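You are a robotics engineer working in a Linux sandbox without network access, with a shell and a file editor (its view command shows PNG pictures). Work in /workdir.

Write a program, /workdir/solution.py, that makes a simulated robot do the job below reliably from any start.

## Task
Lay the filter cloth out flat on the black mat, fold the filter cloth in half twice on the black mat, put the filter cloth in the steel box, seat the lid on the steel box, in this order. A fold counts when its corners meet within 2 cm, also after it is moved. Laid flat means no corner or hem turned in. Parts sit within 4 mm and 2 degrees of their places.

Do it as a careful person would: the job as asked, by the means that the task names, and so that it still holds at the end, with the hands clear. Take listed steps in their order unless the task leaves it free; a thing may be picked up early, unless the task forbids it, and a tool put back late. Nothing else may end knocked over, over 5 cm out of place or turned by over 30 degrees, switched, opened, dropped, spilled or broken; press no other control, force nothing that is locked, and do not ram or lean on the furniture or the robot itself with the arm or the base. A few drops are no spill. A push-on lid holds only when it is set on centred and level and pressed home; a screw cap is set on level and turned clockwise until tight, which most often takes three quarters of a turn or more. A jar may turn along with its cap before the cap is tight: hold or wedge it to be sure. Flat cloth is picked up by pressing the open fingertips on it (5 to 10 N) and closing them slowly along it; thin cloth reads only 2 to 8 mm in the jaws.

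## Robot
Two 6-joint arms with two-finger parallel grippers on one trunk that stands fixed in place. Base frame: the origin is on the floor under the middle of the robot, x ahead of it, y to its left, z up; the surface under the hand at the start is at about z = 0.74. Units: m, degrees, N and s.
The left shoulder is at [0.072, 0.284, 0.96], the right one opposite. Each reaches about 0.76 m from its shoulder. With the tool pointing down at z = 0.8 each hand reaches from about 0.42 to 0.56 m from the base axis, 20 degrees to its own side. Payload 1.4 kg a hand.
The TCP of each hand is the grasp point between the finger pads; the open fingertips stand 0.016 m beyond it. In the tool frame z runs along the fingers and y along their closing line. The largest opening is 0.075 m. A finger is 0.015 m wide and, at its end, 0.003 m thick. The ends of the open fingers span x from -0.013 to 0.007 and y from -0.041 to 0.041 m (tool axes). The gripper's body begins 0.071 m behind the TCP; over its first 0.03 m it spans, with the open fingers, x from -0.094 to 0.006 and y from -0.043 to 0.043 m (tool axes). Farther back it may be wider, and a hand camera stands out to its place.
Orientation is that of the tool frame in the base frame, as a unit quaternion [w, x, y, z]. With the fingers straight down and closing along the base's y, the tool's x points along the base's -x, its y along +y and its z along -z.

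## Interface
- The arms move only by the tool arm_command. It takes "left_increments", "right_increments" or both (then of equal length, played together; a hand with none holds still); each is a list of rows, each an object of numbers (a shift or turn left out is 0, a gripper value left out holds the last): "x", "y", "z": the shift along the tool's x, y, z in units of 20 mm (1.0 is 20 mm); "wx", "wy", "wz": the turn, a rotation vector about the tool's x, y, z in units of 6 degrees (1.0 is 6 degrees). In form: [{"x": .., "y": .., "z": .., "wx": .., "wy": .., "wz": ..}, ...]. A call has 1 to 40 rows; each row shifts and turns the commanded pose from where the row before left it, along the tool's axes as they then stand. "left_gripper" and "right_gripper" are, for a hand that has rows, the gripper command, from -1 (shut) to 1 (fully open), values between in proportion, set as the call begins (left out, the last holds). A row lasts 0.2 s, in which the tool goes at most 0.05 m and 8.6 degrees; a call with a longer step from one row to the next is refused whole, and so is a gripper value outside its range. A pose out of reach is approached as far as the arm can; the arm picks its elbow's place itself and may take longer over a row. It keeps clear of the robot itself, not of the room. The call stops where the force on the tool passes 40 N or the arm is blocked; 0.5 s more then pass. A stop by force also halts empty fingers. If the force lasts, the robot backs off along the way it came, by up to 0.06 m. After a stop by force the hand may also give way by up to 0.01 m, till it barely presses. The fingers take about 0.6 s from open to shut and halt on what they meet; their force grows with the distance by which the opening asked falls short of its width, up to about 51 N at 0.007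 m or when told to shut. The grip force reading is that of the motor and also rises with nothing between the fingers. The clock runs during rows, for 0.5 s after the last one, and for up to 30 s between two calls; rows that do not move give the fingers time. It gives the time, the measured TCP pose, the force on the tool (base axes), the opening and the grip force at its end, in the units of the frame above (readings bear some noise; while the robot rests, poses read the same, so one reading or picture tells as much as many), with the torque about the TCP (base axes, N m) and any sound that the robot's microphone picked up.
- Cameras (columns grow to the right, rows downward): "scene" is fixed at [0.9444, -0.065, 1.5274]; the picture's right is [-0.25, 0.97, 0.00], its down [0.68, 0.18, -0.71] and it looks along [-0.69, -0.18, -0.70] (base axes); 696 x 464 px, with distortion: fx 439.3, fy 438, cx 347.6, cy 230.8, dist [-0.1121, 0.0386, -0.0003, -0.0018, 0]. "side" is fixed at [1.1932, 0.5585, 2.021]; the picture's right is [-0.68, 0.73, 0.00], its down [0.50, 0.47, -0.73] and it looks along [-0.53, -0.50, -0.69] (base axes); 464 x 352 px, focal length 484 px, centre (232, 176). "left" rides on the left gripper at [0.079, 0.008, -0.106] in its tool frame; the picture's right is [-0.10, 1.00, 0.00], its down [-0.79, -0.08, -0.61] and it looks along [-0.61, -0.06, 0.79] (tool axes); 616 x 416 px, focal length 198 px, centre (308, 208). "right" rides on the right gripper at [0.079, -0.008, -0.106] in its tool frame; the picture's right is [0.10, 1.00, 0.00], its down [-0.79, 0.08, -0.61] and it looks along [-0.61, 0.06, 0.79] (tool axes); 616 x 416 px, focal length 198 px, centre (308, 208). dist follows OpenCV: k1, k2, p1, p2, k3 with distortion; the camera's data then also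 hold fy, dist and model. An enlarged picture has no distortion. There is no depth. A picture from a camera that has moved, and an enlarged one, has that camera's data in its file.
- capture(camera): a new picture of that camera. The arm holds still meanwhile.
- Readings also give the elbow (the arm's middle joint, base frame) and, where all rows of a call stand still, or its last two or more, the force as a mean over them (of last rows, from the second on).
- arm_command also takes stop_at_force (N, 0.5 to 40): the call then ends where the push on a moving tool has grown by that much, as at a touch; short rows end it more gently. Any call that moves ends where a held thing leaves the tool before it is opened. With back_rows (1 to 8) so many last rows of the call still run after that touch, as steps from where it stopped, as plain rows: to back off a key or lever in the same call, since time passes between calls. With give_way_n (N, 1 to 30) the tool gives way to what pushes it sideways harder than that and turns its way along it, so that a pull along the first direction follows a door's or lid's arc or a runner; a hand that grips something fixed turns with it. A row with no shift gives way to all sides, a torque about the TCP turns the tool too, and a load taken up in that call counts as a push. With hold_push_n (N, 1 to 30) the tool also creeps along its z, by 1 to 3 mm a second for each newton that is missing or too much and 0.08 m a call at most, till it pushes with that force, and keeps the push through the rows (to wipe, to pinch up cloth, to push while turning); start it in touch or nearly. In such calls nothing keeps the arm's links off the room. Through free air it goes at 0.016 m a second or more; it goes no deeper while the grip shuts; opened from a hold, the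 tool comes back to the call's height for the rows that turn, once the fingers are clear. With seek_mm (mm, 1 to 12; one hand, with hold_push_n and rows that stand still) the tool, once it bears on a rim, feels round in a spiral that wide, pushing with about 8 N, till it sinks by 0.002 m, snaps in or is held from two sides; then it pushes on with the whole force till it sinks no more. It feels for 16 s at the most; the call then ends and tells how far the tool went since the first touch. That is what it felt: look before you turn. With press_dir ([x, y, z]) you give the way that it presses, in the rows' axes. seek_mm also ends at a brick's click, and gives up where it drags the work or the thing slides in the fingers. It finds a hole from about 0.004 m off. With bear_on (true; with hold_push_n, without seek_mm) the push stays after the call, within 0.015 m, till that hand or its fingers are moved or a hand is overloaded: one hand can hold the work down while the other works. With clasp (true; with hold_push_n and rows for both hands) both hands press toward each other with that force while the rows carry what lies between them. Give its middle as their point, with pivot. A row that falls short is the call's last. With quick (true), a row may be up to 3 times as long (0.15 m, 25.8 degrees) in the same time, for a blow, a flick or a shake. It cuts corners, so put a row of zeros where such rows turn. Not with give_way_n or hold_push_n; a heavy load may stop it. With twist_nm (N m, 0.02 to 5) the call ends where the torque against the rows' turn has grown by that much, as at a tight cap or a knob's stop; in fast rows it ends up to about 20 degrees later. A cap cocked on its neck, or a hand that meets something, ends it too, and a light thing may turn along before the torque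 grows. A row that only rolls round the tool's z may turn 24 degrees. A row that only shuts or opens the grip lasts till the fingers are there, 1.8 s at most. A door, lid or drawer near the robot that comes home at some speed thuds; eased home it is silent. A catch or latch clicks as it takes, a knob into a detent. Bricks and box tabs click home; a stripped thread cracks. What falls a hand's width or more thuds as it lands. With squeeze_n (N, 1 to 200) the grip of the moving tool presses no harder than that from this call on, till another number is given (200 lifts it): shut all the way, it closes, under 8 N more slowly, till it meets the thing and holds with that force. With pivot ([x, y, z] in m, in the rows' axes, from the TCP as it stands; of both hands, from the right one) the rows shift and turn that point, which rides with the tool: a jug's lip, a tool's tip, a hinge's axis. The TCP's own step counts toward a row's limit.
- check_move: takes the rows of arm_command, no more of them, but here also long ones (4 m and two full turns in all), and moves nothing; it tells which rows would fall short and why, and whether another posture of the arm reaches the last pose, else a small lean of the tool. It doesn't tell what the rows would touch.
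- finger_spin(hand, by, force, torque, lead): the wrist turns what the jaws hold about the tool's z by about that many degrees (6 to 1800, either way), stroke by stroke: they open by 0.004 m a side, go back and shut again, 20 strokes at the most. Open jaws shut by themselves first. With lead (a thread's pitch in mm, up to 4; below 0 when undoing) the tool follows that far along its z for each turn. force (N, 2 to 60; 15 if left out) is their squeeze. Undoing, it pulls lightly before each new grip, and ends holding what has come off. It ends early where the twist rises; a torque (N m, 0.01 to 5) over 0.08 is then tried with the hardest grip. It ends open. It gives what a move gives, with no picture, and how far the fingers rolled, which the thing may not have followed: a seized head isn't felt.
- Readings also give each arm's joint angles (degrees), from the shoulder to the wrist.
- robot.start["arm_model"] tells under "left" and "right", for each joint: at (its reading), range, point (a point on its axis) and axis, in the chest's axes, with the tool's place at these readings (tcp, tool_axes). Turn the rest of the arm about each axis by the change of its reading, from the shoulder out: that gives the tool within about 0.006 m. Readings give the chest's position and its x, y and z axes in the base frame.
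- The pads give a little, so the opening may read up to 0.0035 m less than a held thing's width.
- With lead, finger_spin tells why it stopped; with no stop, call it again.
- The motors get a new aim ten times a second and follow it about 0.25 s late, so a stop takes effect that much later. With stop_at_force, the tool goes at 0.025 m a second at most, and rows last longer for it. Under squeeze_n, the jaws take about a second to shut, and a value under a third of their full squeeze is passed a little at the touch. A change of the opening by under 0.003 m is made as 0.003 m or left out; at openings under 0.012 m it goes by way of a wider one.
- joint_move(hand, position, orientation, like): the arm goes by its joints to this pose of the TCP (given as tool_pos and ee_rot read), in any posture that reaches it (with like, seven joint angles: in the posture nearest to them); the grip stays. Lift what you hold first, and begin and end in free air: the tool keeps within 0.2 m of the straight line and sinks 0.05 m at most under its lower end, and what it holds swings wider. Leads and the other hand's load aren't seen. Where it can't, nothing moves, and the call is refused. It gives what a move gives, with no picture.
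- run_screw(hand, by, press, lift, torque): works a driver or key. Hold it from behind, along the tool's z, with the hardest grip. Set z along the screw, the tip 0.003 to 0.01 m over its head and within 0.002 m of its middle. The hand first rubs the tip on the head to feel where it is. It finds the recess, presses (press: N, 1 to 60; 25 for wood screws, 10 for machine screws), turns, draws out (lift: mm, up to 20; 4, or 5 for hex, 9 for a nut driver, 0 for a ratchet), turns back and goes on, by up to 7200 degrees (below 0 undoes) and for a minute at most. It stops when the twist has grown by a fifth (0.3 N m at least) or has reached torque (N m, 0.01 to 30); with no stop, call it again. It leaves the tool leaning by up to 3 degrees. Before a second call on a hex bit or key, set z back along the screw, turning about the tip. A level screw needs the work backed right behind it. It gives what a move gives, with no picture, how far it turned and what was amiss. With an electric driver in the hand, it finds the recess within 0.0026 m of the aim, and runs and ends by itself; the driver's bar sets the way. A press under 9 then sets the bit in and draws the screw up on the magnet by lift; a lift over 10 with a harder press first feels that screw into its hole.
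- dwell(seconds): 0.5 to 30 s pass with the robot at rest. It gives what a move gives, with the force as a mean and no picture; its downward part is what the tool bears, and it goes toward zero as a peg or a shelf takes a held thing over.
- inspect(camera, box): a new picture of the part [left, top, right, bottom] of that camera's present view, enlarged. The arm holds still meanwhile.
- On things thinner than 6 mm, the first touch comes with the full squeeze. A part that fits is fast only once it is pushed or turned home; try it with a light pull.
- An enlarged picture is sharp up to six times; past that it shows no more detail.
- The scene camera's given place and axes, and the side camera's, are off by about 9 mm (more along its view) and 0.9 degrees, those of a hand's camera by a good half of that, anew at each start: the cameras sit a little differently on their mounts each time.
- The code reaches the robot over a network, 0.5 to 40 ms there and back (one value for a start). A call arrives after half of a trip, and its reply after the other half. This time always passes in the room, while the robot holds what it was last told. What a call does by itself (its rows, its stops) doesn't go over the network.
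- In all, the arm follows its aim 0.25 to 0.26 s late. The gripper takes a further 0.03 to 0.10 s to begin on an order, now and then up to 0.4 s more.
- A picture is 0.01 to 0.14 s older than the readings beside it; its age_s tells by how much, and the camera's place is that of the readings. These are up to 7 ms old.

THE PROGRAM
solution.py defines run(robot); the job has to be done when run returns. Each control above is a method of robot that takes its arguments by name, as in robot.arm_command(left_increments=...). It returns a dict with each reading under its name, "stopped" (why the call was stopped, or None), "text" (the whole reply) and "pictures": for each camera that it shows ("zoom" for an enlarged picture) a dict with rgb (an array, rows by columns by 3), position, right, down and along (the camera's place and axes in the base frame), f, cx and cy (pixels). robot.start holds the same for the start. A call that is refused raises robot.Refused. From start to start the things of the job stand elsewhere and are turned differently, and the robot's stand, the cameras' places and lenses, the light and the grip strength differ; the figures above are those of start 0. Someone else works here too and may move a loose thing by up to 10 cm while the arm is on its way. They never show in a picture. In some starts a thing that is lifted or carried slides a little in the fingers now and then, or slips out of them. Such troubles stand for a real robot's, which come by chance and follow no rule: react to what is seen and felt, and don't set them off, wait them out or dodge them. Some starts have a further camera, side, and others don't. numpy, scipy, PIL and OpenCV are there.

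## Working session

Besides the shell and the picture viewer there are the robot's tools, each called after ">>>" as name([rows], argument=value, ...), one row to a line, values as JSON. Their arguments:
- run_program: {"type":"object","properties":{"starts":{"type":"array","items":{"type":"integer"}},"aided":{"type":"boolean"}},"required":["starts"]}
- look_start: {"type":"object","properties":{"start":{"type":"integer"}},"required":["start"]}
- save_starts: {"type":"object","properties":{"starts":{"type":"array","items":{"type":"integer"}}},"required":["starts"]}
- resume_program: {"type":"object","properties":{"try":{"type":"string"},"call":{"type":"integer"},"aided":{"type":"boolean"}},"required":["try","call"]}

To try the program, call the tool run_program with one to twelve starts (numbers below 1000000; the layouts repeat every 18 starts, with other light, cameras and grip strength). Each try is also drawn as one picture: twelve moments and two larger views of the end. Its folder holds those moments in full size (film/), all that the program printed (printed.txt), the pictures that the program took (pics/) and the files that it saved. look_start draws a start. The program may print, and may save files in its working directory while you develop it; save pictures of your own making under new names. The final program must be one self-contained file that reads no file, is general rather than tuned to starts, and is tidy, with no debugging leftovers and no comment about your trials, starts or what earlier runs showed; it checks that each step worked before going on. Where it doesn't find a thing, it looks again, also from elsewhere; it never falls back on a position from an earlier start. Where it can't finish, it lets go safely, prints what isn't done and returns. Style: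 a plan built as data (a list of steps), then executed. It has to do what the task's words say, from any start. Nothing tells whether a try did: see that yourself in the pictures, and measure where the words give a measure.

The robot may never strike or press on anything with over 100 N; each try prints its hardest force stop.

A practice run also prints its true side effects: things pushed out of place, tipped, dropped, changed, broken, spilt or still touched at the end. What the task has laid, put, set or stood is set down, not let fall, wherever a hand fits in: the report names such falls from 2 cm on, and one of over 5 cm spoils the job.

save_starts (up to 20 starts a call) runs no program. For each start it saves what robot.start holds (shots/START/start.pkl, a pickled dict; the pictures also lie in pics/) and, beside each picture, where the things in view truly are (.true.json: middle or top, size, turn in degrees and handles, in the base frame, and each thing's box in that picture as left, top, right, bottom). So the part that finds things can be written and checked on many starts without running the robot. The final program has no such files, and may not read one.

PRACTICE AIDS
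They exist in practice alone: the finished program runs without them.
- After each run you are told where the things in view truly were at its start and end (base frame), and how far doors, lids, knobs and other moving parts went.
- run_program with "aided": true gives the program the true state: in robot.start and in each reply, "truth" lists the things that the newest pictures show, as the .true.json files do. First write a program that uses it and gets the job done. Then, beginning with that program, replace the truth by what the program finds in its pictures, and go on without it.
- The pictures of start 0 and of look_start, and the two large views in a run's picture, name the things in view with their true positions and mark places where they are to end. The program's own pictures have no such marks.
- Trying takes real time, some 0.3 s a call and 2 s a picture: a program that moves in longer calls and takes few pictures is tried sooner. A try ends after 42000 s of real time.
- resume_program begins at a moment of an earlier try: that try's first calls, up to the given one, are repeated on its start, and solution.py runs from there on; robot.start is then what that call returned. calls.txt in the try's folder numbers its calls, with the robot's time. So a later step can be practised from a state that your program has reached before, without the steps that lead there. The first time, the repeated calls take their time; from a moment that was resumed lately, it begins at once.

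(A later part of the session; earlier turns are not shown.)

```bash
cd /workdir && cat src/h_cloth_steps.py
```

```text
# ---------------------------------------------------------------- spreading

LAYING = ((0.3, 0.295, 85, -35), (0.2, 0.19, 70, -5), (0.11, 0.09, 45, 20), (0.05, 0.035, 20, 40), (0, 0.014, 0, 50))
STRAIGHTENING = ((0.008, 0.035, 20), (0.045, 0.075, 40), (0.09, 0.085, 40), (0.048, 0.072, 40), (0.016, 0.036, 40),
                 (0.007, 0.022, 40))
MOST_MENDS = 2
SHOVELLING = ((0.03, 0.04, -30), (0.03, 0.004, -30), (-0.03, 0.004, -30), (-0.04, 0.03, -30))


class Site:
    """Where the cloth is to lie: its middle, and the way that leads from its near hem to its far one."""

    def __init__(self, middle, ahead):
        self.middle, self.ahead, self.left = np.array(middle), direction(ahead), left_of(direction(ahead))

    def xy(self, ahead, left=0.0):
        return self.middle + ahead * self.ahead + left * self.left


def choose_site(rig):
    between = (rig.left.foot + rig.right.foot)[:2] / 2
    near, rightmost = (between[0] + 0.245, 0.012) if between[0] > -0.45 else (-0.205, 0.025)
    return Site((near + CLOTH_SIDE / 2, np.clip(between[1], rightmost, 0.03)), 0.0)


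class Hold:
    """A corner in the jaws, and how the hand must turn to lay the cloth ahead of it on the site."""

    def __init__(self, scoop, toward, site):
        self.scoop, self.hand, self.hem = scoop, scoop.hand, scoop.hem(toward)
        self.yaw = heading(toward) - self.hem + wrap(heading(-side_of(self.hand) * site.left) - heading(toward))
        self.flips = direction(heading(scoop.bisector) + self.yaw) @ site.ahead < 0

    def joints(self, tip, share, steep, bend, guess):
        """For the cloth turned so far to the site, falling away ahead so steeply and bent so at the fingertips."""
        over, bend = (np.pi - steep, -bend) if self.flips else (steep, bend)
        yaw = share * self.yaw
        return self.hand.reach(tip, self.scoop.carrying(self.hem, yaw, over, bend), guess,
                               np.r_[direction(self.hem + yaw), 0])

    def strain(self, site):
        """How far the wrist would fall short of keeping the hem untwisted."""
        lying = self.scoop.facing + self.yaw - self.flips * side_of(self.hand) * np.pi / 2
        hanging = lying + side_of(self.hand) * np.pi / 4
        rolls = [facing - self.hand.outward(site.xy(ahead, side_of(self.hand) * 0.14))
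                 for facing, ahead in ((hanging, 0.2), (lying, -0.15))]
        return sum((max(abs(roll) - rad(112), 0) / rad(60)) ** 2 for roll in rolls)


def best_pair(job, corners, limit):
    """The cheapest scoops of two corners, by the left hand and the right, that keep the arms apart."""
    def cost(hold):
        return hold.scoop.cost + min(hold.strain(job.site), 2.5) + 2 * (nearly_open and not hold.flips)

    nearly_open = job.cloth.area > 0.7 * CLOTH_SIDE ** 2
    choices = [[(cost(Hold(s, other.xy - corner.xy, job.site)), s) for s in scoop_options(hand, corner)]
               for hand, corner, other in zip(job.rig.hands, corners, corners[::-1])]
    pairs = sorted(((a + b, s, t) for a, s in choices[0] for b, t in choices[1]), key=lambda pair: pair[0])
    return next(((cost, [s, t]) for cost, s, t in pairs if cost < limit and gap_between(s.balls, t.balls) > 0.03),
                (np.inf, None))


def shunning(corner, shunned):
    return sum(cost for xy, cost in shunned if norm(corner.xy - xy) < 0.03)


def choose_hem(job):
    """Scoops for the two pointed places of the outline that most likely span a whole hem."""
    def corner_cost(corner):
        return min(corner.doubt, 12) / 4 + min(corner.blunt / 0.012, 1) + shunning(corner, job.shunned)

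    outline = job.cloth
    pairs = [(corner_cost(a) + corner_cost(b) + abs(norm(a.xy - b.xy) - CLOTH_SIDE + 0.01) / 0.04
              + min(outline.bulge(a.xy, b.xy) / 0.03, 2), a, b)
             for a, b in permutations(outline.corners, 2)
             if norm(a.xy - b.xy) > 0.18 and unit(a.xy - b.xy) @ job.site.left > -0.35]
    best = (np.inf, None)
    for cost, *corners in sorted(pairs, key=lambda pair: pair[0]):
        extra, scoops = best_pair(job, corners, 2 * (best[0] - cost)) if cost < best[0] else (0, None)
        if scoops:
            best = (cost + extra / 2, scoops)
    note('hem cost', float(best[0]))
    return best[1]


def choose_corner(rig, outline, shunned):
    """A scoop, by the left hand if it can, of the place of the outline that is most likely a corner."""
    options = [(min(corner.doubt, 30) / 3 + scoop.cost + 4 * (hand is rig.right) + 2 * shunning(corner, shunned), scoop)
               for corner in outline.corners for hand in rig.hands for scoop in scoop_options(hand, corner)[:1]]
    return [min(options, key=lambda option: option[0])[1]] if options else None


def trail_out(rig, site, hand):
    """Hang the cloth by one corner and trail it over the mat, which brings its other corners out."""
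    side = side_of(hand)
    start, end = site.xy(0.14, 0.02 - 0.17 * side), site.xy(-0.11, 0.03 + 0.16 * side)
    facing = hand.outward(site.middle)
    rise = [upright(hand, at((hand.tip[:2] + start) / 2, 0.28)), upright(hand, at(start, 0.46), facing)]
    fall = [upright(hand, at(start + share * (end - start), height), facing)
            for share, height in ((0.14, 0.39), (0.8, 0.09), (1, 0.012))]
    if rig.line({hand: rise}, speed=0.25) and rig.line({hand: fall}, speed=0.18):
        let_go(rig, [hand], 0.03)


def hang_and_lay(rig, site, scoops):
    """Lift the cloth by two places, draw it taut, and lay it out toward the robot; how the hands hold it."""
    left, right = rig.hands
    holds = [Hold(s, t.xy - s.xy, site) for s, t in (scoops, scoops[::-1])]
    middle, across = (left.tip + right.tip)[:2] / 2, (left.tip - right.tip)[:2]
    swing, span = wrap(heading(site.left) - heading(across)), norm(across)
    front = max(0.01 - CLOTH_SIDE / 2, 0.033 - MAT_HALF[0] - site.middle @ site.ahead)
    top = site.xy(front + 0.34)

    def lead(stops, **options):
        routes = {hand: [hand.q] for hand in rig.hands}
        for xy, width, height, share, steep, bend in stops:
            way = direction(heading(across) + share * swing)
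            for hold in holds:
                tip = at(xy + side_of(hold.hand) * width / 2 * way, height)
                routes[hold.hand].append(hold.joints(tip, share, steep(hold), bend(hold), routes[hold.hand][-1]))
        if not rig.line({hand: route[1:] for hand, route in routes.items()}, **options):
            raise Failed('a corner was lost on the way')

    def rising(share):
        return (lambda hold: np.pi / 2 * (2 - share if hold.flips else share),
                lambda hold: (1 - share) * np.pi / 2 * (-1 if hold.flips else 1) - share * rad(45))

    def fixed(steep, bend):
        return lambda hold: rad(steep), lambda hold: rad(bend)

    lead([(middle + share ** 2 * (top - middle), max(0.96 * span, share * 0.2), 0.02 + 0.32 * share ** 0.7, share,
           *rising(share ** 0.6)) for share in (0.1, 0.25, 0.5, 0.75, 1)], speed=0.22)
    for _ in range(8):
        span = norm(left.tip - right.tip)
        lead([(top, span + 0.03, 0.34, 1, *rising(1))], speed=0.05)
        if norm(left.tip - right.tip) < span + 0.018:
            break
    span = norm(left.tip - right.tip)
    note('taut', float(span), 'flips', [h.flips for h in holds], [round(np.degrees(h.yaw)) for h in holds])
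    aside = np.array([max(-0.13 - site.xy(front)[0], 0.02), 0.035]) * (span > CLOTH_SIDE + 0.035)
    lead([(site.xy(front + ahead) + aside * (1 - ahead / 0.3), span + 0.008, height, 1, *fixed(steep, bend))
          for ahead, height, steep, bend in LAYING], speed=0.16)
    stage('laid', scoops)
    return holds


def flaw(outline, site):
    """How far the outline is from the whole square lying on the mat; under 1, no hem is turned in."""
    if outline.area < 0.8 * CLOTH_SIDE ** 2:
        return np.inf
    quad = outline.quad(site.ahead)
    sides = [(a.xy, b.xy, 0.028 + 1.3 * max(a.blunt, b.blunt)) for a, b in zip(quad, quad[1:] + quad[:1])]
    note('quad', 'sides', np.array([norm(a - b) for a, b, _ in sides]), 'bulge', np.array([outline.bulge(*side) for side in sides]), 'blunt', np.array([c.blunt for c in quad]), 'angle', [round(np.degrees(c.angle)) for c in quad])
    return max([(1 - outline.area / CLOTH_SIDE ** 2) / 0.04]
               + [max(c.blunt / 0.042, (np.abs(c.xy) - MAT_HALF).max() / 0.02) for c in quad]
               + [max((CLOTH_SIDE - norm(a - b)) / 0.016, outline.bulge(a, b, skip) / 0.012) for a, b, skip in sides])


def missing_tip(job, corner):
    """How much of the corner's tip is missing, judged by how wide it ends in enlarged pictures."""
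    rig, spot, missing = job.rig, [at(corner.xy + 0.025 * corner.inward)], []
    for view in [rig.zoom(view, spot, 0.065) for view in job.views if view.camera in HANDS] + rig.fixed_views(spot, 0.065):
        points = cloth_outline([view]).points - corner.xy
        points = points[norm(points, axis=1) < 0.035]
        if len(points) > 30:
            depth, aside = points @ corner.inward, points @ left_of(corner.inward)
            missing.append(np.mean([np.ptp(aside[depth < depth.min() + cut]) / 2 - cut for cut in (0.002, 0.004, 0.006)]))
    stage_tip(job, corner, missing)
    return np.median(missing) if missing and corner.blunt < 0.016 else corner.blunt


def mends(job, corner):
    return sum(norm(corner.xy - xy) < 0.06 for xy in job.mended)


def turned_tips(job):
    """The corners of the open cloth whose tips stand up or are turned in, the near ones first."""
    if job.tips is None:
        quad = job.cloth.quad(job.site.ahead)
        missing = [missing_tip(job, corner) for corner in quad]
        short = [max(part, corner.blunt - 0.005) for corner, part in zip(quad, missing)]
        slack = 0.0007 * job.tries[flatten_tips]
        job.tips = [quad[k] for k in (0, 3, 1, 2)
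                    if missing[k] > 0.0072 + slack or k in (0, 3) and not mends(job, quad[k]) and short[k] > 0.0052 + slack]
    return job.tips


def lies_open(job):
    return flaw(job.cloth, job.site) < min(0.8 + 0.05 * job.tries[spread_cloth], 1.3)


def lies_flat(job):
    return lies_open(job) and not turned_tips(job)


def lay_by(job, scoops):
    """Take the cloth by these two places and lay it out; whether it could be taken."""
    rig, site = job.rig, job.site
    if not take(rig, scoops, 0.035):
        return False
    doubled = [hold for hold in hang_and_lay(rig, site, scoops) if hold.hand.width > DOUBLED]
    job.mended, job.shovelled = MOST_MENDS * [hold.hand.tip[:2] for hold in doubled if not hold.flips], False
    job.shunned = [(hand.tip[:2], 1.0) for hand in rig.hands]
    let_go(rig, rig.hands)
    return True


def spread_cloth(job):
    """One round of spreading: lay the cloth out by a hem or, where none shows, trail it out by a corner."""
    rig, site, outline = job.rig, job.site, job.cloth
    if not len(outline.points):
        raise Failed('the cloth is not in view')
    heap = outline.area < 0.035 and np.ptp(outline.points, axis=0).max() < 0.27 or outline.middle[1] > 0.2
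    stuck = job.lays >= 3 and outline.area < 0.9 * CLOTH_SIDE ** 2
    scoops = not heap and not stuck and choose_hem(job) or choose_corner(rig, outline, job.shunned)
    if not scoops or job.misses >= 3:
        hand, job.shunned, job.lays, job.misses = pinch_anywhere(rig, outline), [], 0, 0
        return hand and trail_out(rig, site, hand)
    if len(scoops) == 2 and lay_by(job, scoops):
        job.lays, job.misses = job.lays + 1, 0
    elif len(scoops) == 1 and take(rig, scoops, 0.035):
        trail_out(rig, site, scoops[0].hand)
        job.shunned, job.lays, job.misses = [], 0, 0
    else:
        job.shunned, job.misses = job.shunned + [(scoop.xy, 3.0) for scoop in scoops], job.misses + 1


def straighten_tip(job, corner):
    """Scoop up a tip that is turned up and in, let the cloth's weight bend it back, and lay it down again."""
    rig = job.rig
    options = [scoop for hand in rig.hands for scoop in scoop_options(hand, corner, kind=TipScoop)]
    scoop = min(options, key=lambda scoop: scoop.cost, default=None)
    job.mended.append(corner.xy)
    if not scoop or not take(rig, [scoop], 0.025):
        raise Failed('the tip cannot be taken')
    doubled = scoop.hand.width > DOUBLED
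    rig.line({scoop.hand: scoop.lifting(STRAIGHTENING)}, speed=0.12)
    stage('mended', [scoop])
    let_go(rig, [scoop.hand])
    if doubled and not job.shovelled:
        job.shovelled = True
        stage_snap('before shovel', scoop.hand)
        rig.line({scoop.hand: scoop.lifting(SHOVELLING)}, speed=0.07, openings={scoop.hand: 0.0})


def turn_over(job):
    """Lay the open cloth out anew by its far corners."""
    scoops = best_pair(job, job.cloth.quad(job.site.ahead)[1:3], np.inf)[1] or choose_hem(job)
    if not scoops or not lay_by(job, scoops):
        raise Failed('the cloth cannot be turned over')


def flatten_tips(job):
    """Straighten a near tip; one that is far or tucked under is got at by turning the cloth over."""
    for corner in turned_tips(job):
        near = (corner.xy - job.cloth.middle) @ job.site.ahead < 0
        if near and mends(job, corner) < MOST_MENDS:
            return straighten_tip(job, corner)
    return turn_over(job)


# ---------------------------------------------------------------- folding

End = namedtuple('End', 'xy inward')
HANG_HEIGHT = 0.178
SAGGING = np.array([1, 1.06])
TRAILING = ((0.255, 0.164, -5, 45), (0.23, 0.148, -5, 42), (0.175, 0.135, -5, 40), (0.12, 0.113, -5, 40),
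            (0.072, 0.08, -5, 45), (0.025, 0.03, 0, 48), (0, 0.012, 0, 50))


def line_ends(job, along):
    """The two ends of the printed line that halves the cloth and runs about that way, the one behind first."""
    along, middle = job.cloth.squared(along), cv2.minAreaRect(np.float32(job.cloth.points))[0]
    half = np.ptp(job.cloth.points @ along) / 2
    places = [printed_line(job.views, middle - half * way, way, (0.02, 0.06), LAYER, 0.025) for way in (along, -along)]
    if any(xy is None for xy in places):
        raise Failed('the line to fold on does not show')
    along = unit(places[1] - places[0])
    return [End(job.cloth.crossing(xy, along), way) for xy, way in zip(places, (along, -along))]


def line_pinch(hand, end, ahead, tilt):
    """A pinch of this end of the line, the fingers pointing ahead by this tilt at least; or None."""
    options = scoop_options(hand, end, 1, (tilt,), (0,), LinePinch)
    return next((pinch for pinch in options if direction(pinch.facing) @ ahead > 0), None)


def lead_line(rig, grips, way, stops, speed):
    """Lead the pinches through stops that give each its place, its height and how far it points against the way."""
    routes = {grip.hand: [grip.hand.q] for grip in grips}
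    for stop in stops:
        for grip, (xy, height, trailing) in zip(grips, stop):
            axes = tipped(way, rad(trailing)) @ about_z(wrap(heading(way) - heading(grip.inward), np.pi)) @ grip.axes
            routes[grip.hand].append(grip.hand.reach(at(xy, height), axes, routes[grip.hand][-1], np.r_[left_of(way), 0]))
    went = rig.line({hand: route[1:] for hand, route in routes.items()}, speed)
    if not went and len(stops) > 1 or min(hand.width for hand in routes) < HOLDING:
        raise Failed('the cloth was lost on the way')


def folding_place(job):
    """Where the middle of the cloth is to lie once folded: ahead between the arms, and clear of the box."""
    site, between = job.site, (job.rig.left.foot + job.rig.right.foot)[:2] / 2
    clear = np.clip(0.333 - (between - job.box.middle) @ site.left, 0, 0.05)
    return site.xy(-0.003, (between - site.middle) @ site.left + clear)


def line_grips(job):
    """The side that the cloth is best laid down toward, and the near and the far pinch for that."""
    rig, ahead, place = job.rig, job.site.ahead, folding_place(job)
    near_end, far_end = line_ends(job, ahead)
    plans = []
    for hand in rig.hands:
        grips = [line_pinch(rig.other(hand), near_end, ahead, 6), line_pinch(hand, far_end, ahead, 36)]
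        cost = norm(far_end.xy - hand.foot[:2]) + 2 * norm(place - hand.foot[:2]) - 10 * limp_side(job, side_of(hand))
        plans += [(cost, side_of(hand), grips)] if all(grips) else []
    if not plans:
        raise Failed('the line is out of reach')
    return min(plans, key=lambda plan: plan[0])[1:]


def limp_side(job, side):
    """Whether the near corner on this side lies on the limp diagonal, whose tips are the easier to get under."""
    return side * sum(twill(view, job.cloth, job.site.ahead) for view in job.views if view.camera not in HANDS) <= 0


def lies_ready(job):
    """Whether the cloth lies flat, and so that the first fold can bring a limp corner lowest."""
    if not lies_flat(job):
        return False
    with suppress(Failed):
        return job.tries[turn_over] >= 2 or limp_side(job, line_grips(job)[0])
    return True


def draw_even(rig, hand, place):
    """Draw the top layer toward the fold here, as it comes to lie too far out where the fingers stood upright."""
    for stroke in scoop_options(hand, place, 2, (0,), (0,), Stroke)[:1]:
        rig.travel({hand: stroke.pose(0.04)})
        stage_stroke(stroke)
        touch_down(rig, [stroke])
        stroke.draw(rig, 0.007)


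def fold_once(job):
    """Lift the cloth by its middle line, so that both halves hang from it, and lay them down on one side."""
    rig, ahead, (side, (near, far)) = job.rig, job.site.ahead, line_grips(job)
    grips, way, job.hem_side, job.setbacks = [near, far], side * job.site.left, -side, 0
    note('  limp', limp_side(job, 1), stage_limpness(job) > 0, 'hem', job.hem_side, 'plans', 1)
    if not take(rig, [far], 0.015):
        raise Failed('the line cannot be taken')
    lead_line(rig, [far], way, [[(far.pinch, 0.02, 40)]], 0.1)
    if not take(rig, [near], 0.015):
        raise Failed('the line cannot be taken')
    start = np.array([near.pinch, far.pinch])
    end = folding_place(job) + CLOTH_SIDE / 4 * way
    halves = np.outer([-0.5, 0.5], ahead)
    top = end - TRAILING[0][0] * way + norm(start[1] - start[0]) * halves
    lead_line(rig, grips, way, [zip(start + share * (top - start), rise * HANG_HEIGHT * SAGGING, (-12, 42))
                                for share, rise in ((0.05, 0.4), (0.25, 0.8), (0.5, 1), (0.9, 1))], 0.16)
    lead_line(rig, grips, way, [zip(top + 0.02 * halves, TRAILING[0][1] * SAGGING, TRAILING[0][2:])], 0.05)
    span = (far.hand.tip - near.hand.tip)[:2] @ ahead + 0.004
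    note('  span', np.array([norm(start[1] - start[0]), span]))
    stage('hanging', grips, 0.17)
    lead_line(rig, grips, way, [zip(end - back * way + span * halves, height * SAGGING, trailing)
                                for back, height, *trailing in TRAILING[1:]], 0.12)
    stage('laid', grips, 0.17)
    spot = near.hand.tip[:2] + 0.02 * ahead - 0.045 * way
    let_go(rig, rig.hands)
    draw_even(rig, near.hand, End(spot, way))


FOLD_INSETS = {True: np.array([0.0145, 0.02]), False: np.array([0.0195, 0.0175])}
FOLD_ARC = ((0.045, 0.075), (0.12, 0.21), (0.3, 0.35), (0.5, 0.39), (0.68, 0.33), (0.83, 0.2), (0.95, 0.06), (1, 0))


def fold_route(scoop, other, end, arc=FOLD_ARC):
    """Joint angles that carry a scooped corner over to this place, and how badly the arm manages that."""
    hand, hem = scoop.hand, scoop.hem(other.xy - scoop.xy)
    along = direction(hem)
    start = scoop.pinch - 0.004 * scoop.inward
    route, strain = [scoop.q], 0.0
    for share, rise in arc:
        tip = at(start + share * (end - start), 0.015 + rise * norm(end - start))
        over = np.pi - 2 * np.arctan2(rise, share)
        relief = turn([0, scoop.tilt * (0.35 * np.sin(over) + 0.3 * over / np.pi), 0])
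        axes = scoop.carrying(hem, 0, over, np.pi / 2 - over * 135 / 180) @ relief
        route.append(hand.reach(tip, axes, route[-1], np.r_[along, 0]))
        place, actual = hand.pose(route[-1])
        strain = max(strain, norm(place - tip) / 0.002 + norm((axes.T - actual.T) @ np.r_[along, 0]) / 0.3)
    return route[1:], strain + norm(turn_vector(axes.T @ actual)) / rad(30)


def plan_fold(rig, corners, goals):
    """The cost and the scoops, by the left hand and the right, that best carry the corners onto the goals."""
    choices = []
    for hand, corner, other, goal in zip(rig.hands, corners, corners[::-1], goals):
        choices.append([])
        for scoop in scoop_options(hand, corner, 2, (0, 24), (0,)):
            route, strain = fold_route(scoop, other, goal, FOLD_ARC[1::2])
            stops = np.array([scoop.pose(HOVER), scoop.q] + route)
            between = interp1d(range(len(stops)), stops, axis=0)(np.linspace(0, len(stops) - 1, 2 * len(stops) - 1))
            choices[-1].append((scoop.cost + strain, scoop, [hand.balls(q) for q in between]))
    plans = [(a + b + max(0.03 - min(map(gap_between, left_balls, right_balls)), 0) / 0.005, [s, t])
             for a, s, left_balls in choices[0] for b, t, right_balls in choices[1]]
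    return min(plans, key=lambda plan: plan[0], default=(np.inf, None))


def fold_again(job):
    """Scoop up the two far corners and carry them over onto the near ones."""
    rig = job.rig
    near_left, far_left, far_right, near_right = job.cloth.quad(job.site.ahead)
    ahead = job.cloth.squared(job.site.ahead)
    goals = [corner.xy + FOLD_INSETS[side == job.hem_side] @ [ahead, -side * left_of(ahead)]
             for corner, side in ((near_left, 1), (near_right, -1))]
    cost, scoops = plan_fold(rig, (far_left, far_right), goals)
    note('fold plan', float(cost), *goals)
    if not scoops:
        raise Failed('the corners are out of reach')
    loose = scoops[job.hem_side < 0]
    loose.thinnest = DOUBLED
    if not take(rig, scoops, 0.02):
        raise Failed('the corners cannot be taken')
    routes = {s.hand: fold_route(s, t, goal)[0] for s, t, goal in zip(scoops, scoops[::-1], goals)}
    lifted = rig.line({hand: route[:2] for hand, route in routes.items()}, speed=0.12)
    if not lifted or left_behind(rig, loose, 0.13):
        lay_back(rig, scoops)
        raise Spoilt('a layer was left behind')
    if not rig.line({hand: route[2:] for hand, route in routes.items()}, speed=0.12):
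        raise Spoilt('a corner was lost on the way')
    rig.settle(rig.hands)
    stage_fold('end', scoops)
    let_go(rig, rig.hands)


def has_shape(outline, short, long):
    """Whether the outline fills a rectangle with these sides; a flap that is off makes it wider or leaves it gaps."""
    if not len(outline.points):
        return False
    sides = sorted(cv2.minAreaRect(np.float32(outline.points))[1])
    note('shape', np.array(sides), 'fill', outline.area / (short * long))
    return sides[0] < short + 0.012 and sides[1] < 1.04 * long + 0.009 and outline.area > 0.84 * short * long


def folded_once(job):
    return job.setbacks < 3 and has_shape(job.cloth, CLOTH_SIDE / 2, CLOTH_SIDE)


def folded_twice(job):
    return job.setbacks < 3 and has_shape(job.cloth, CLOTH_SIDE / 2, CLOTH_SIDE / 2)
```

```bash
cd /workdir && cat src/d_motion.py
```

```text
# ---------------------------------------------------------------- motion

JOINT_SIGNS = {'left': np.array([-1, 1, 1, 1, 1, 1]), 'right': np.array([1, 1, 1, 1, -1, -1])}
JOINT_STIFFNESS = np.array([80., 80, 80, 10, 10, 10])
JOINT_EASE = np.array([1, 1, 1, 0.5, 0.3, 0.3])
OPEN = 0.075
ROW_TIME = 0.2
GRIPPER_BALLS = np.array([[-0.044, 0, -0.12, 0.04], [-0.066, 0, -0.085, 0.045], [-0.022, 0, -0.085, 0.045],
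                          [0.04, 0, -0.105, 0.014], [0.085, 0, -0.112, 0.021], [-0.02, 0, -0.045, 0.032],
                          [-0.008, 0, -0.015, 0.02], [-0.003, 0, 0.005, 0.012]])
PLATE = np.array([[-0.09, -0.432, 0.795], [0.161, 0.432, 0.858]])
PLATE_MARGINS = np.array([0.017, 0.015, 0.017, 0.017, 0.034, 0.035, 0.015, 0.016, 0.038, 0.038, 0.048])
ARM_GAP = 0.02
ELBOW_SPARE = rad(37)


def grip_axes(facing, tilt=0.0, tilt_heading=None):
    """Tool axes with the camera looking along facing, and the fingers tilted toward tilt_heading."""
    toward = facing if tilt_heading is None else tilt_heading
    return turn(-tilt * np.r_[left_of(direction(toward)), 0]) @ about_z(facing) @ FINGERS_DOWN


def gap_between(balls, others):
    return (norm(balls[:, None, :3] - others[:, :3], axis=2) - balls[:, 3:] - others[:, 3]).min()


def tip_jacobian(q):
    def tip(angles):
        tcp, axes = chain(angles)[3:]
        return tcp + axes @ TCP_TO_TIP
    return np.array([(tip(q + 1e-4 * e) - tip(q)) / 1e-4 for e in np.eye(6)]).T


class Hand:
    """One arm, addressed by the true pose of the point between its fingertips."""

    def __init__(self, name, survey, start, obstacles):
        self.name, self.survey, self.obstacles = name, survey, obstacles
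        self.read(start)
        self.aim = self.q.copy()
        self.goal = self.q.copy()
        self.load, self.support, self.burden = np.zeros(6), np.zeros(6), 0.0
        self.opening, self.astray = OPEN, False

    def read(self, reply):
        angles = np.array(reply[self.name + '_joint angles'])[[0, 1, 3, 4, 5, 6]]
        self.q = rad(angles - [0, 0, 0, 0, 90, 0]) * JOINT_SIGNS[self.name]
        self.width = reply[self.name + '_grip_width']
        self.force = self.survey.stand()[1] @ reply[self.name + '_wrist_force']

    @property
    def foot(self):
        return self.survey.foot_pose(self.name)[0]

    def pose(self, q=None):
        tcp, axes = self.survey.tool_pose(self.name, self.q if q is None else q)
        return tcp + axes @ TCP_TO_TIP, axes

    @property
    def tip(self):
        return self.pose()[0]

    def joints(self, tip, axes):
        return self.survey.joints_for(self.name, tip - axes @ TCP_TO_TIP, axes)

    def crowding(self, q):
        """How far each part of the hand intrudes on the room kept round the robot, the table and the things on it."""
        balls = self.balls(q)[-11:]
        shift, swing = self.survey.stand()
        centres = (balls[:, :3] - shift) @ swing
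        gaps = [norm(centres - np.clip(centres, *PLATE), axis=1) - balls[:, 3] - PLATE_MARGINS,
                norm(balls[3:, :2] - self.foot[:2], axis=1) - balls[3:, 3] - 0.07,
                balls[:-3, 2] - balls[:-3, 3] - MAT_Z - 0.015]
        gaps += [thing.gaps(balls[:-2]) - 0.013 for thing in self.obstacles.values()]
        return np.maximum(-np.concatenate(gaps), 0)

    def can_take(self, q, intrusion=0.0):
        return joint_room(q) > rad(2) and self.crowding(q).max() <= intrusion

    def reach(self, tip, axes, guess=None, hinge=None):
        """Joint angles that put the fingertips there, the axes turned as little as need be, and that about the hinge."""
        def misfit(q):
            place, actual = self.pose(q)
            error = turn_vector(actual @ axes.T)
            error = error if hinge is None else error - 0.7 * (error @ hinge) * hinge
            return np.r_[(place - tip) / 0.0005, error / rad(10), self.crowding(q) / 0.001]

        low, high = JOINT_LOW + rad(2), JOINT_HIGH - rad(2)
        low[2] = np.interp(tip[2] - MAT_Z, [0.035, 0.08], [low[2], ELBOW_SPARE + rad(2)])  # a stretched arm shakes
        q = self.joints(tip, axes)
        guess = q if guess is None else guess
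        if self.can_take(q) and q[2] > low[2] and abs(q[5] - guess[5]) < np.pi:
            return q
        return least_squares(misfit, np.clip(guess, low + 0.01, high - 0.01), bounds=(low, high), ftol=1e-3,
                             max_nfev=60).x

    def shifted(self, q, tip):
        """Joint angles near these that bring the fingertips to this place nearby."""
        for _ in range(3):
            slopes = self.survey.foot_pose(self.name)[1] @ tip_jacobian(q) * JOINT_EASE
            step = slopes.T @ np.linalg.solve(slopes @ slopes.T + 1e-4 * np.eye(3), tip - self.pose(q)[0])
            q = np.clip(q + JOINT_EASE * step, JOINT_LOW - rad(2), JOINT_HIGH + rad(2))
        return q

    def outward(self, xy):
        return heading(np.asarray(xy)[:2] - self.foot[:2])

    def balls(self, q=None):
        """Balls (x, y, z, radius) that cover the arm; the last eight are the hand."""
        q = (self.q if q is None else q) + self.survey.x[self.survey.part[self.name]][:6]
        elbow, joint, wrist, tcp, axes = chain(q)
        motor = wrist + 0.055 * np.cross(about_z(q[0])[:, 1], unit(joint - wrist))
        centres = np.vstack([np.linspace(0 * elbow, elbow, 6), np.linspace(elbow, joint, 6), wrist, motor,
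                             tcp + GRIPPER_BALLS[:, :3] @ axes.T])
        foot, lean = self.survey.foot_pose(self.name)
        return np.c_[foot + centres @ lean.T, np.r_[np.full(14, 0.042), GRIPPER_BALLS[:, 3]]]

    def fingers(self, q, opening):
        """Balls that cover the fingers at this opening."""
        tip, axes = self.pose(q)
        return np.array([np.r_[tip + axes @ [x, side * (opening / 2 + y), z], radius] for side in (1, -1)
                         for x, y, z, radius in ((0, 0, -0.006, 0.008), (-0.004, 0.002, -0.024, 0.012),
                                                 (-0.01, 0.004, -0.045, 0.018))])

    def bearing(self, force, q=None):
        """The joint offsets with which the fingertips exert this force."""
        return tip_jacobian(self.q if q is None else q).T @ (self.survey.stand()[1].T @ force) / JOINT_STIFFNESS

    def aims_along(self, path, load):
        """Joint aims that make the sticking joints follow the path, bear the hand's burden and end with this load."""
        usual = stiction(self.q)
        lead = np.clip(self.aim - self.q - self.load - self.support, -1.8 * usual, 1.8 * usual)
        ways = first_ways = np.sign(lead)
        surplus = np.maximum(np.abs(lead) - usual, -rad(0.15)) * (np.abs(lead) > 0.6 * usual) * (not self.load.any())
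        driven, last, aims = np.zeros(6, bool), self.q, []
        for k, q in enumerate(path):
            moves, presses = np.abs(q - last) > rad(0.1), np.abs(load) > 0.5 * usual
            ways = np.where(presses, np.sign(load), np.where(moves, np.sign(q - last), ways))
            driven, last = driven | moves | presses, np.where(moves, q, last)
            kept = (ways == first_ways) * (np.abs(q - self.q) < rad(15)) * ~presses
            lead = lead + driven * np.clip(ways * (stiction(q) + kept * surplus) - lead, -rad(1.6), rad(1.6))
            share = min((k + 1) / max(len(path) - 1, 1), 1)
            self.support = self.bearing(self.burden * UP, q) if self.burden else np.zeros(6)
            aims.append(q + lead + self.support + self.load + share * (load - self.load))
        return aims


def row_between(before, after):
    """The row that leads from one set of joint angles to another."""
    (tcp, axes), (next_tcp, next_axes) = chain(before)[3:], chain(after)[3:]
    numbers = np.r_[axes.T @ (next_tcp - tcp) / 0.02, turn_vector(axes.T @ next_axes) / rad(6)]
    return dict(zip(('x', 'y', 'z', 'wx', 'wy', 'wz'), numbers.tolist()))


def row_length(before, after):
    """That row's share of the longest step allowed."""
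    numbers = list(row_between(before, after).values())
    return max(norm(numbers[:3]) * 0.02 / 0.049, norm(numbers[3:]) * 6 / 8.4)


def short_steps(before, after):
    """The way between two sets of joint angles for each hand, cut into steps that a row can make."""
    parts = int(np.ceil(max(row_length(a, b) for a, b in zip(before, after))))
    if parts <= 1:
        return [after]
    stops = np.linspace(before, after, parts + 1)
    return [step for a, b in zip(stops, stops[1:]) for step in short_steps(a, b)]


def paced(path):
    """The path (steps by hands by joints), slowed where it is fast and eased in and out."""
    lengths = np.array([max(max(row_length(a, b) for a, b in zip(before, after)), np.abs(after - before).max() / rad(13))
                        for before, after in zip(path, path[1:])])
    gone = np.cumsum(lengths) - lengths / 2
    allowed = np.minimum(np.sqrt(0.04 + np.minimum(0.5 * gone, 0.22 * (lengths.sum() - gone))), 0.86)
    times = np.r_[0, np.cumsum(np.maximum(lengths / allowed, 1))]
    return interp1d(times, path, axis=0)(np.linspace(0, times[-1], int(np.ceil(times[-1] - 0.01)) + 1))


class Rig:
    """Both arms and all cameras."""

    def __init__(self, robot, survey):
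        self.robot, self.survey, self.obstacles, self.time = robot, survey, {}, 0.0
        self.left, self.right = self.hands = [Hand(name, survey, robot.start, self.obstacles) for name in HANDS]

    def other(self, hand):
        return self.right if hand is self.left else self.left

    def hidden(self, view):
        """Where the robot may stand between the camera and the table."""
        mask = np.uint8(~view.clear_of_gripper())
        shift, swing = self.survey.stand()
        plate = np.array([[x, y, z] for x in np.linspace(*PLATE[:, 0], 3) for y in np.linspace(*PLATE[:, 1], 9)
                          for z in PLATE[:, 2]]) @ swing.T + shift
        plate = plate[(plate - view.place) @ view.axes[:, 2] > 0.05]
        if len(plate):
            cv2.fillConvexPoly(mask, cv2.convexHull(np.int32(view.project(plate))), 1)
        for hand in self.hands:
            for ball in hand.balls()[:0 if hand.name == view.camera else None]:
                depth = (ball[:3] - view.place) @ view.axes[:, 2]
                if depth > 0.1:
                    radius = (ball[3] + 0.022) * view.focal[0] * norm(ball[:3] - view.place) / depth ** 2
                    cv2.circle(mask, tuple(int(n) for n in view.project(ball[:3])), int(radius), 1, -1)
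        return mask > 0

    def read(self, reply):
        for hand in self.hands:
            hand.read(reply)
        self.time = reply['time_s']
        return reply

    def anchor(self, hand):
        """Make the pose where the hand is its commanded pose, which is unknown after a row fell short."""
        q = hand.q.copy()
        tcp, axes = chain(q)[3:]
        angles = np.degrees(q * JOINT_SIGNS[hand.name]) + [0, 0, 0, 0, 90, 0]
        with suppress(self.robot.Refused):
            self.read(self.robot.joint_move(hand=hand.name, position=(self.survey.foot[hand.name] + tcp).tolist(),
                                            orientation=np.roll(Rotation.from_matrix(axes).as_quat(), 1).tolist(),
                                            like=np.insert(angles, 2, 0).tolist()))
            hand.aim, hand.astray = q, False
        note('anchor', hand.name, not hand.astray)

    def command(self, steps, **arguments):
        """One call that leads the hands' aims through these steps; its reply, and the number of rows that ran."""
        for hand, aims in steps.items():
            arguments[hand.name + '_increments'] = [row_between(a, b) for a, b in zip([hand.aim] + aims, aims)]
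        reply = self.read(self.robot.arm_command(**arguments))
        short = dict(re.findall(r'(\w+) hand out of reach.*?row (\d+)', reply['text'])) if len(steps) == 2 else {}
        count = min([len(aims)] + [int(row) for row in short.values()])
        for hand, aims in steps.items():
            hand.aim, hand.astray = aims[count - 1], hand.astray or hand.name in short
            if reply['stopped']:
                hand.aim, hand.goal, hand.astray = hand.q.copy(), hand.q.copy(), False
                hand.load, hand.support = np.zeros(6), np.zeros(6)
            adrift = hand.opening > 0 and np.abs(hand.aim - hand.q - hand.load).max() > rad(4)
            if (hand.astray or adrift) and hand.tip[2] > MAT_Z + 0.025:
                self.anchor(hand)
        return reply, count

    def set_jaws(self, openings):
        for hand, opening in openings.items():
            hand.opening = opening
        return {hand.name + '_gripper': float(2 * opening / OPEN - 1) for hand, opening in openings.items()}

    def play(self, paths, openings=None, loads=None, **options):
        """Run joint paths of equal length; False if the robot stopped short of their end."""
        hands, aims = list(paths), []
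        path = paced(np.stack([[hand.q] + list(paths[hand]) for hand in hands], 1))
        for k, hand in enumerate(hands):
            load = (loads or {}).get(hand, np.zeros(6))
            aims.append(hand.aims_along(list(path[1:, k]) + [path[-1, k]], load))
            hand.goal, hand.load = path[-1, k], load
        steps = [np.array([hand.aim for hand in hands])]
        for step in np.stack(aims, 1):
            steps += short_steps(steps[-1], step)
        steps, jaws, setbacks = steps[1:], self.set_jaws(openings or {}), 0
        while steps:
            chunk = (short_steps(np.array([hand.aim for hand in hands]), steps[0]) + steps[1:])
            reply, count = self.command({hand: [step[k] for step in chunk[:40]] for k, hand in enumerate(hands)},
                                        **jaws, **options)
            setbacks += count < len(chunk[:40])
            if reply['stopped'] or 'meet the other arm' in reply['text'] or setbacks > 3:
                return False
            steps, jaws = chunk[count:], {}
        return True

    def skirt(self, before, after, depth=3):
        """The step from one set of joint angles to the next, with more stops where it would cut close by something."""
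        middle = {hand: (before[hand] + q) / 2 for hand, q in after.items()}
        cutting = [hand for hand, q in middle.items() if hand.crowding(q).max() > 0.007]
        if not cutting or not depth:
            return [after]
        for hand in cutting:
            place = (hand.pose(before[hand])[0] + hand.pose(after[hand])[0]) / 2
            middle[hand] = hand.reach(place, hand.pose(middle[hand])[1], middle[hand])
        if any(hand.crowding(middle[hand]).max() > 0.007 for hand in cutting):
            return [after]
        return self.skirt(before, middle, depth - 1) + self.skirt(middle, after, depth - 1)

    def trace(self, routes, speed, rows=1, arcs=False):
        """Joint paths that lead the fingertips in step through lists of joint angles, straight or round the shoulder."""
        steps = [{hand: hand.q for hand in routes}]
        stops = {hand: [(hand.pose(q)[0], q) for q in [hand.q] + route] for hand, route in routes.items()}
        for k in range(len(next(iter(routes.values())))):
            legs = {hand: stop[k] + stop[k + 1] for hand, stop in stops.items()}
            count = max(max(norm(end - tip) / (speed * ROW_TIME), np.abs(end_q - q).max() / rad(12))
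                        for tip, q, end, end_q in legs.values())
            for share in np.linspace(0, 1, max(int(np.ceil(count)), rows) + 1)[1:]:
                step = {}
                for hand, (tip, q, end, end_q) in legs.items():
                    place = tip + share * (end - tip)
                    if arcs:
                        radii = norm(np.array([tip, end])[:, :2] - hand.foot[:2], axis=1)
                        place[:2] = hand.foot[:2] + np.interp(share, [0, 1], radii) * direction(hand.outward(place))
                    step[hand] = hand.shifted(q + share * (end_q - q), place)
                    if share < 1 and hand.crowding(step[hand]).max() > 0.003:
                        step[hand] = hand.reach(place, hand.pose(step[hand])[1], step[hand])
                steps += self.skirt(steps[-1], step)
        return {hand: [step[hand] for step in steps[1:]] for hand in routes}

    def line(self, routes, speed=0.2, rows=1, **extras):
        return self.play(self.trace(routes, speed, rows), **extras)

    def swing(self, goals, **extras):
        """Go to these joint angles by the shortest way."""
        count = int(max(np.abs(q - hand.q).max() / rad(12) for hand, q in goals.items())) + 2
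        return self.play({hand: np.linspace(hand.q, q, count)[1:] for hand, q in goals.items()}, **extras)

    def travel(self, goals, **extras):
        """Go through free air to these joint angles, one hand waiting for the other where they would meet."""
        paths = self.trace({hand: [q] for hand, q in goals.items()}, 0.25, arcs=True)
        count = len(next(iter(paths.values())))
        balls = [[hand.balls(q) for q in [hand.q] + paths.get(hand, [hand.q] * count)] for hand in self.hands]

        def steps(wait):
            return np.clip(np.arange(count + abs(wait) + 1)[:, None] - np.maximum([wait, -wait], 0), 0, count)

        def gap(wait):
            return min(gap_between(balls[0][i], balls[1][j]) for i, j in steps(wait))

        wait = max((0, -count // 2, count // 2, -count, count), key=lambda wait: min(gap(wait), ARM_GAP))
        went = self.play({hand: [([hand.q] + paths[hand])[k] for k in ks[1:]]
                          for hand, ks in zip(self.hands, steps(wait).T) if hand in goals}, **extras)
        return went or all(norm(hand.tip - hand.pose(q)[0]) < 0.035 for hand, q in goals.items())

    def settle(self, hands, within=0.003, tries=2):
        """Nudge the joints until the fingertips rest where they were last sent."""
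        for _ in range(tries):
            astray = [hand for hand in hands if norm(hand.tip - hand.pose(hand.goal)[0]) > within]
            if astray:
                self.play({hand: [hand.goal] for hand in astray})

    def grip(self, openings, rows=2, **options):
        """Set the fingers' openings while the arms keep their aim."""
        self.command({hand: [hand.aim] * rows for hand in openings}, **self.set_jaws(openings), **options)

    def rest(self, seconds):
        self.read(self.robot.dwell(seconds=seconds))

    def look(self, camera):
        """A new picture; that of a hand camera is fitted to the mat."""
        for pause in (0, 1.0):
            if pause:
                self.rest(pause)
            view = self.survey.view(camera, self.robot.capture(camera=camera)['pictures'][camera])
            view.registered = camera not in HANDS or self.survey.register(view)
            if view.registered:
                break
        view.hidden = self.hidden(view)
        return view

    def glance(self, hand):
        """A new picture of a hand's camera, placed by the arm's readings alone."""
        return self.survey.view(hand.name, self.robot.capture(camera=hand.name)['pictures'][hand.name])

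    def zoom(self, view, points, margin=0.0):
        """An enlarged picture, from where the view was taken, of the part round these points."""
        spots = np.array([point + margin * np.array([x, y, 0]) for point in points for x in (-1, 1) for y in (-1, 1)])
        pixels, size = view.project(spots), np.array(view.rgb.shape[1::-1])
        span = size * np.clip((np.ptp(pixels, axis=0) / size).max(), 1 / 6, 1)
        corner = np.clip((pixels.min(0) + pixels.max(0) - span) / 2, 0, size - span)
        box = [int(n) for n in np.r_[corner, corner + span]]
        close = self.survey.view(view.camera, self.robot.inspect(camera=view.camera, box=box)['pictures']['zoom'])
        close.place, close.axes = view.place, view.axes
        close.hidden = self.hidden(close)
        return close

    def fixed_views(self, points, margin=0.0):
        """Enlarged pictures of these points from the cameras that stand in the room."""
        return [self.zoom(self.survey.view(*start), points, margin) for start in self.survey.fixed.items()]

    def close_views(self, hands, points, margin):
        """Enlarged pictures of these points from the cameras in the room and those of these hands."""
        return self.fixed_views(points, margin) + [self.zoom(self.look(hand.name), points, margin) for hand in hands]
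```

```bash
cd /workdir && cat dev/x24.py && echo ------- && cat dev/x26.py && echo ------ && cat dev/build.py && wc -l dev/harness.py
```

```text
def stage_left(s,off):
    n=SPY[0].n; C=corners_now(); t=s.hand.tip-[0,0,MAT_Z]; k=np.argsort(norm(C-t,axis=1))[:s.layers]
    missed=bool((C[k][:,2]<.025).any()); note('   LEFT',f'pic{n} share {off:.2f} missed {missed} tool',(C[k]-t)@s.hand.pose()[1],'z',C[k][:,2])
def stage_tip(job,corner,missing):
    n=SPY[0].n; C=corners_now(); k=norm(C[:,:2]-corner.xy,axis=1).argmin(); d=(C[k,:2]-corner.xy)@corner.inward
    note('   TIP',n-3,4,corner.xy,corner.inward,'own',int(k),f'in {d*1e3:.1f} z {C[k,2]*1e3:.1f} blunt {corner.blunt*1e3:.1f}',np.array(missing))
    LAST['C']=C
LAST={}
def stage_limpness(job):
    C=LAST['C']; return .001 if (-C[:,0]+C[:,1]).argmax()%2 else -.001
def stage_drag():
    d=(.008,.014)[int(SPY[0].t*1000)%2]; note('   DRAG',d); return d
def stage_snap(tag,hand):
    snap(SPY[0].rig,tag.replace(' ','_'),hand.tip*[1,1,0]+[0,0,MAT_Z],.2)
def stage_stroke(s):
    SPY[0].rig.glance(s.hand); C=corners_now(); note('  snap prestroke',f'pic{SPY[0].n}',C,'at',s.xy,f'tilt {np.degrees(s.tilt):.0f}')
def experiment(spy,rig,resumed):
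    global TIME_LIMIT
    TIME_LIMIT=850; learn_arms(rig)
    note('LEFT UNDONE',[s.name for s in execute(Job(rig),PLAN)])
-------
def stage_left(s,off):
    n=SPY[0].n; C=corners_now(); t=s.hand.tip-[0,0,MAT_Z]; k=np.argsort(norm(C-t,axis=1))[:s.layers]
    missed=bool((C[k][:,2]<.025).any()); note('   LEFT',f'pic{n} share {off:.2f} missed {missed} tool',(C[k]-t)@s.hand.pose()[1],'z',C[k][:,2])
def stage_tip(job,corner,missing):
    n=SPY[0].n; C=corners_now(); k=norm(C[:,:2]-corner.xy,axis=1).argmin(); d=(C[k,:2]-corner.xy)@corner.inward
    note('   TIP',n-3,4,corner.xy,corner.inward,'own',int(k),f'in {d*1e3:.1f} z {C[k,2]*1e3:.1f} blunt {corner.blunt*1e3:.1f}',np.array(missing))
    LAST['C']=C
LAST={}
def stage_limpness(job):
    C=LAST['C']; return .001 if (-C[:,0]+C[:,1]).argmax()%2 else -.001
def stage_drag():
    d=(.008,.014)[int(SPY[0].t*1000)%2]; note('   DRAG',d); return d
def stage_snap(tag,hand):
    snap(SPY[0].rig,tag.replace(' ','_'),hand.tip*[1,1,0]+[0,0,MAT_Z],.2)
def stage_stroke(s):
    SPY[0].rig.glance(s.hand); C=corners_now(); note('  snap prestroke',f'pic{SPY[0].n}',C,'at',s.xy,f'tilt {np.degrees(s.tilt):.0f}')
def stage_fold(tag,scoops):
    rig=SPY[0].rig; p=np.mean([s.hand.tip for s in scoops],0)
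    if len(scoops)==2: return snap(rig,tag,p*[1,1,0]+[0,0,MAT_Z+.03],.2,[s.hand for s in scoops])
    s=scoops[0]; c=p*[1,1,0]+[0,0,max(p[2]-.07,MAT_Z+.02)]
    snap(rig,tag,c,.15,[s.hand])
def first_trial(job):
    lay_packet(job,lift_packet(job),job.cloth.middle,0.)
def experiment(spy,rig,resumed):
    global TIME_LIMIT,HEM_GRIP
    TIME_LIMIT=470; learn_arms(rig); job=Job(rig)
    left=execute(job,PLAN[:7])
    if left and job.hem_side and folded_once(job): TIME_LIMIT=520; left=execute(job,PLAN[5:7])
    if left: return note('LEFT UNDONE',[s.name for s in left])
    grips=((.05,.095),(.095,.05))[layout(spy)%2]
    HEM_GRIP=grips[0]; note('   GRIP',HEM_GRIP); attempt(job,'put first',first_trial,MAT_FOCUS); note('folded',folded_twice(job))
    HEM_GRIP=grips[1]; note('   GRIP',HEM_GRIP)
    if has_shape(job.cloth,.175,.175): attempt(job,'put second',box_cloth,STEEL_FOCUS)
    else: return note('LEFT UNDONE shape')
    note('boxed',boxed(job))
    if rig.time<480: TIME_LIMIT=rig.time+30; note('LEFT UNDONE',[s.name for s in execute(job,PLAN[8:])])
------
# build.py exp.py [run_dir call]...  -> dev solution ; build.py final -> final solution
import sys,glob,pickle,base64,zlib
src=''.join(open(f).read() for f in sorted(glob.glob('/workdir/src/[a-y]_*.py')))
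if sys.argv[1]=='final':
    out=''.join(l for l in (src+open('/workdir/src/z_run.py').read()).splitlines(True) if not l.lstrip().startswith(('note(','stage(','stage_')))
else:
    res=None
    if len(sys.argv)>2:
        R=[]
        for run,n in zip(sys.argv[2::2],map(int,sys.argv[3::2])):
            D=pickle.load(open(f'/workdir/runs/{run}/log.pkl','rb'))
            st={k:v for k,v in D['start'].items() if k not in('pictures','text')}; T={t['name']:t for t in st.get('truth') or []}
            for e in D['log']:
                if e['n']<=n: st.update({k:v for k,v in e['reply'].items() if k not in('pictures','text')}); T.update({t['name']:t for t in e['reply'].get('truth') or []})
            st['truth']=list(T.values())
            if 'mat' not in st: st['mat']=next((t for t in D['start'].get('truth',[]) if t['name']=='black mat'),None)
            R.append((n,D['states'][n],st))
        res=base64.b64encode(zlib.compress(pickle.dumps(R))).decode()
    out=src+open('/workdir/dev/harness.py').read()+f'RESUME={res!r}\n'+open('/workdir/dev/xl.py').read()+open('/workdir/dev/xc.py').read()+open('/workdir/dev/xs.py').read()+open(sys.argv[1]).read()
compile(out,'s','exec');open('/workdir/solution.py','w').write(out)
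90 dev/harness.py
```

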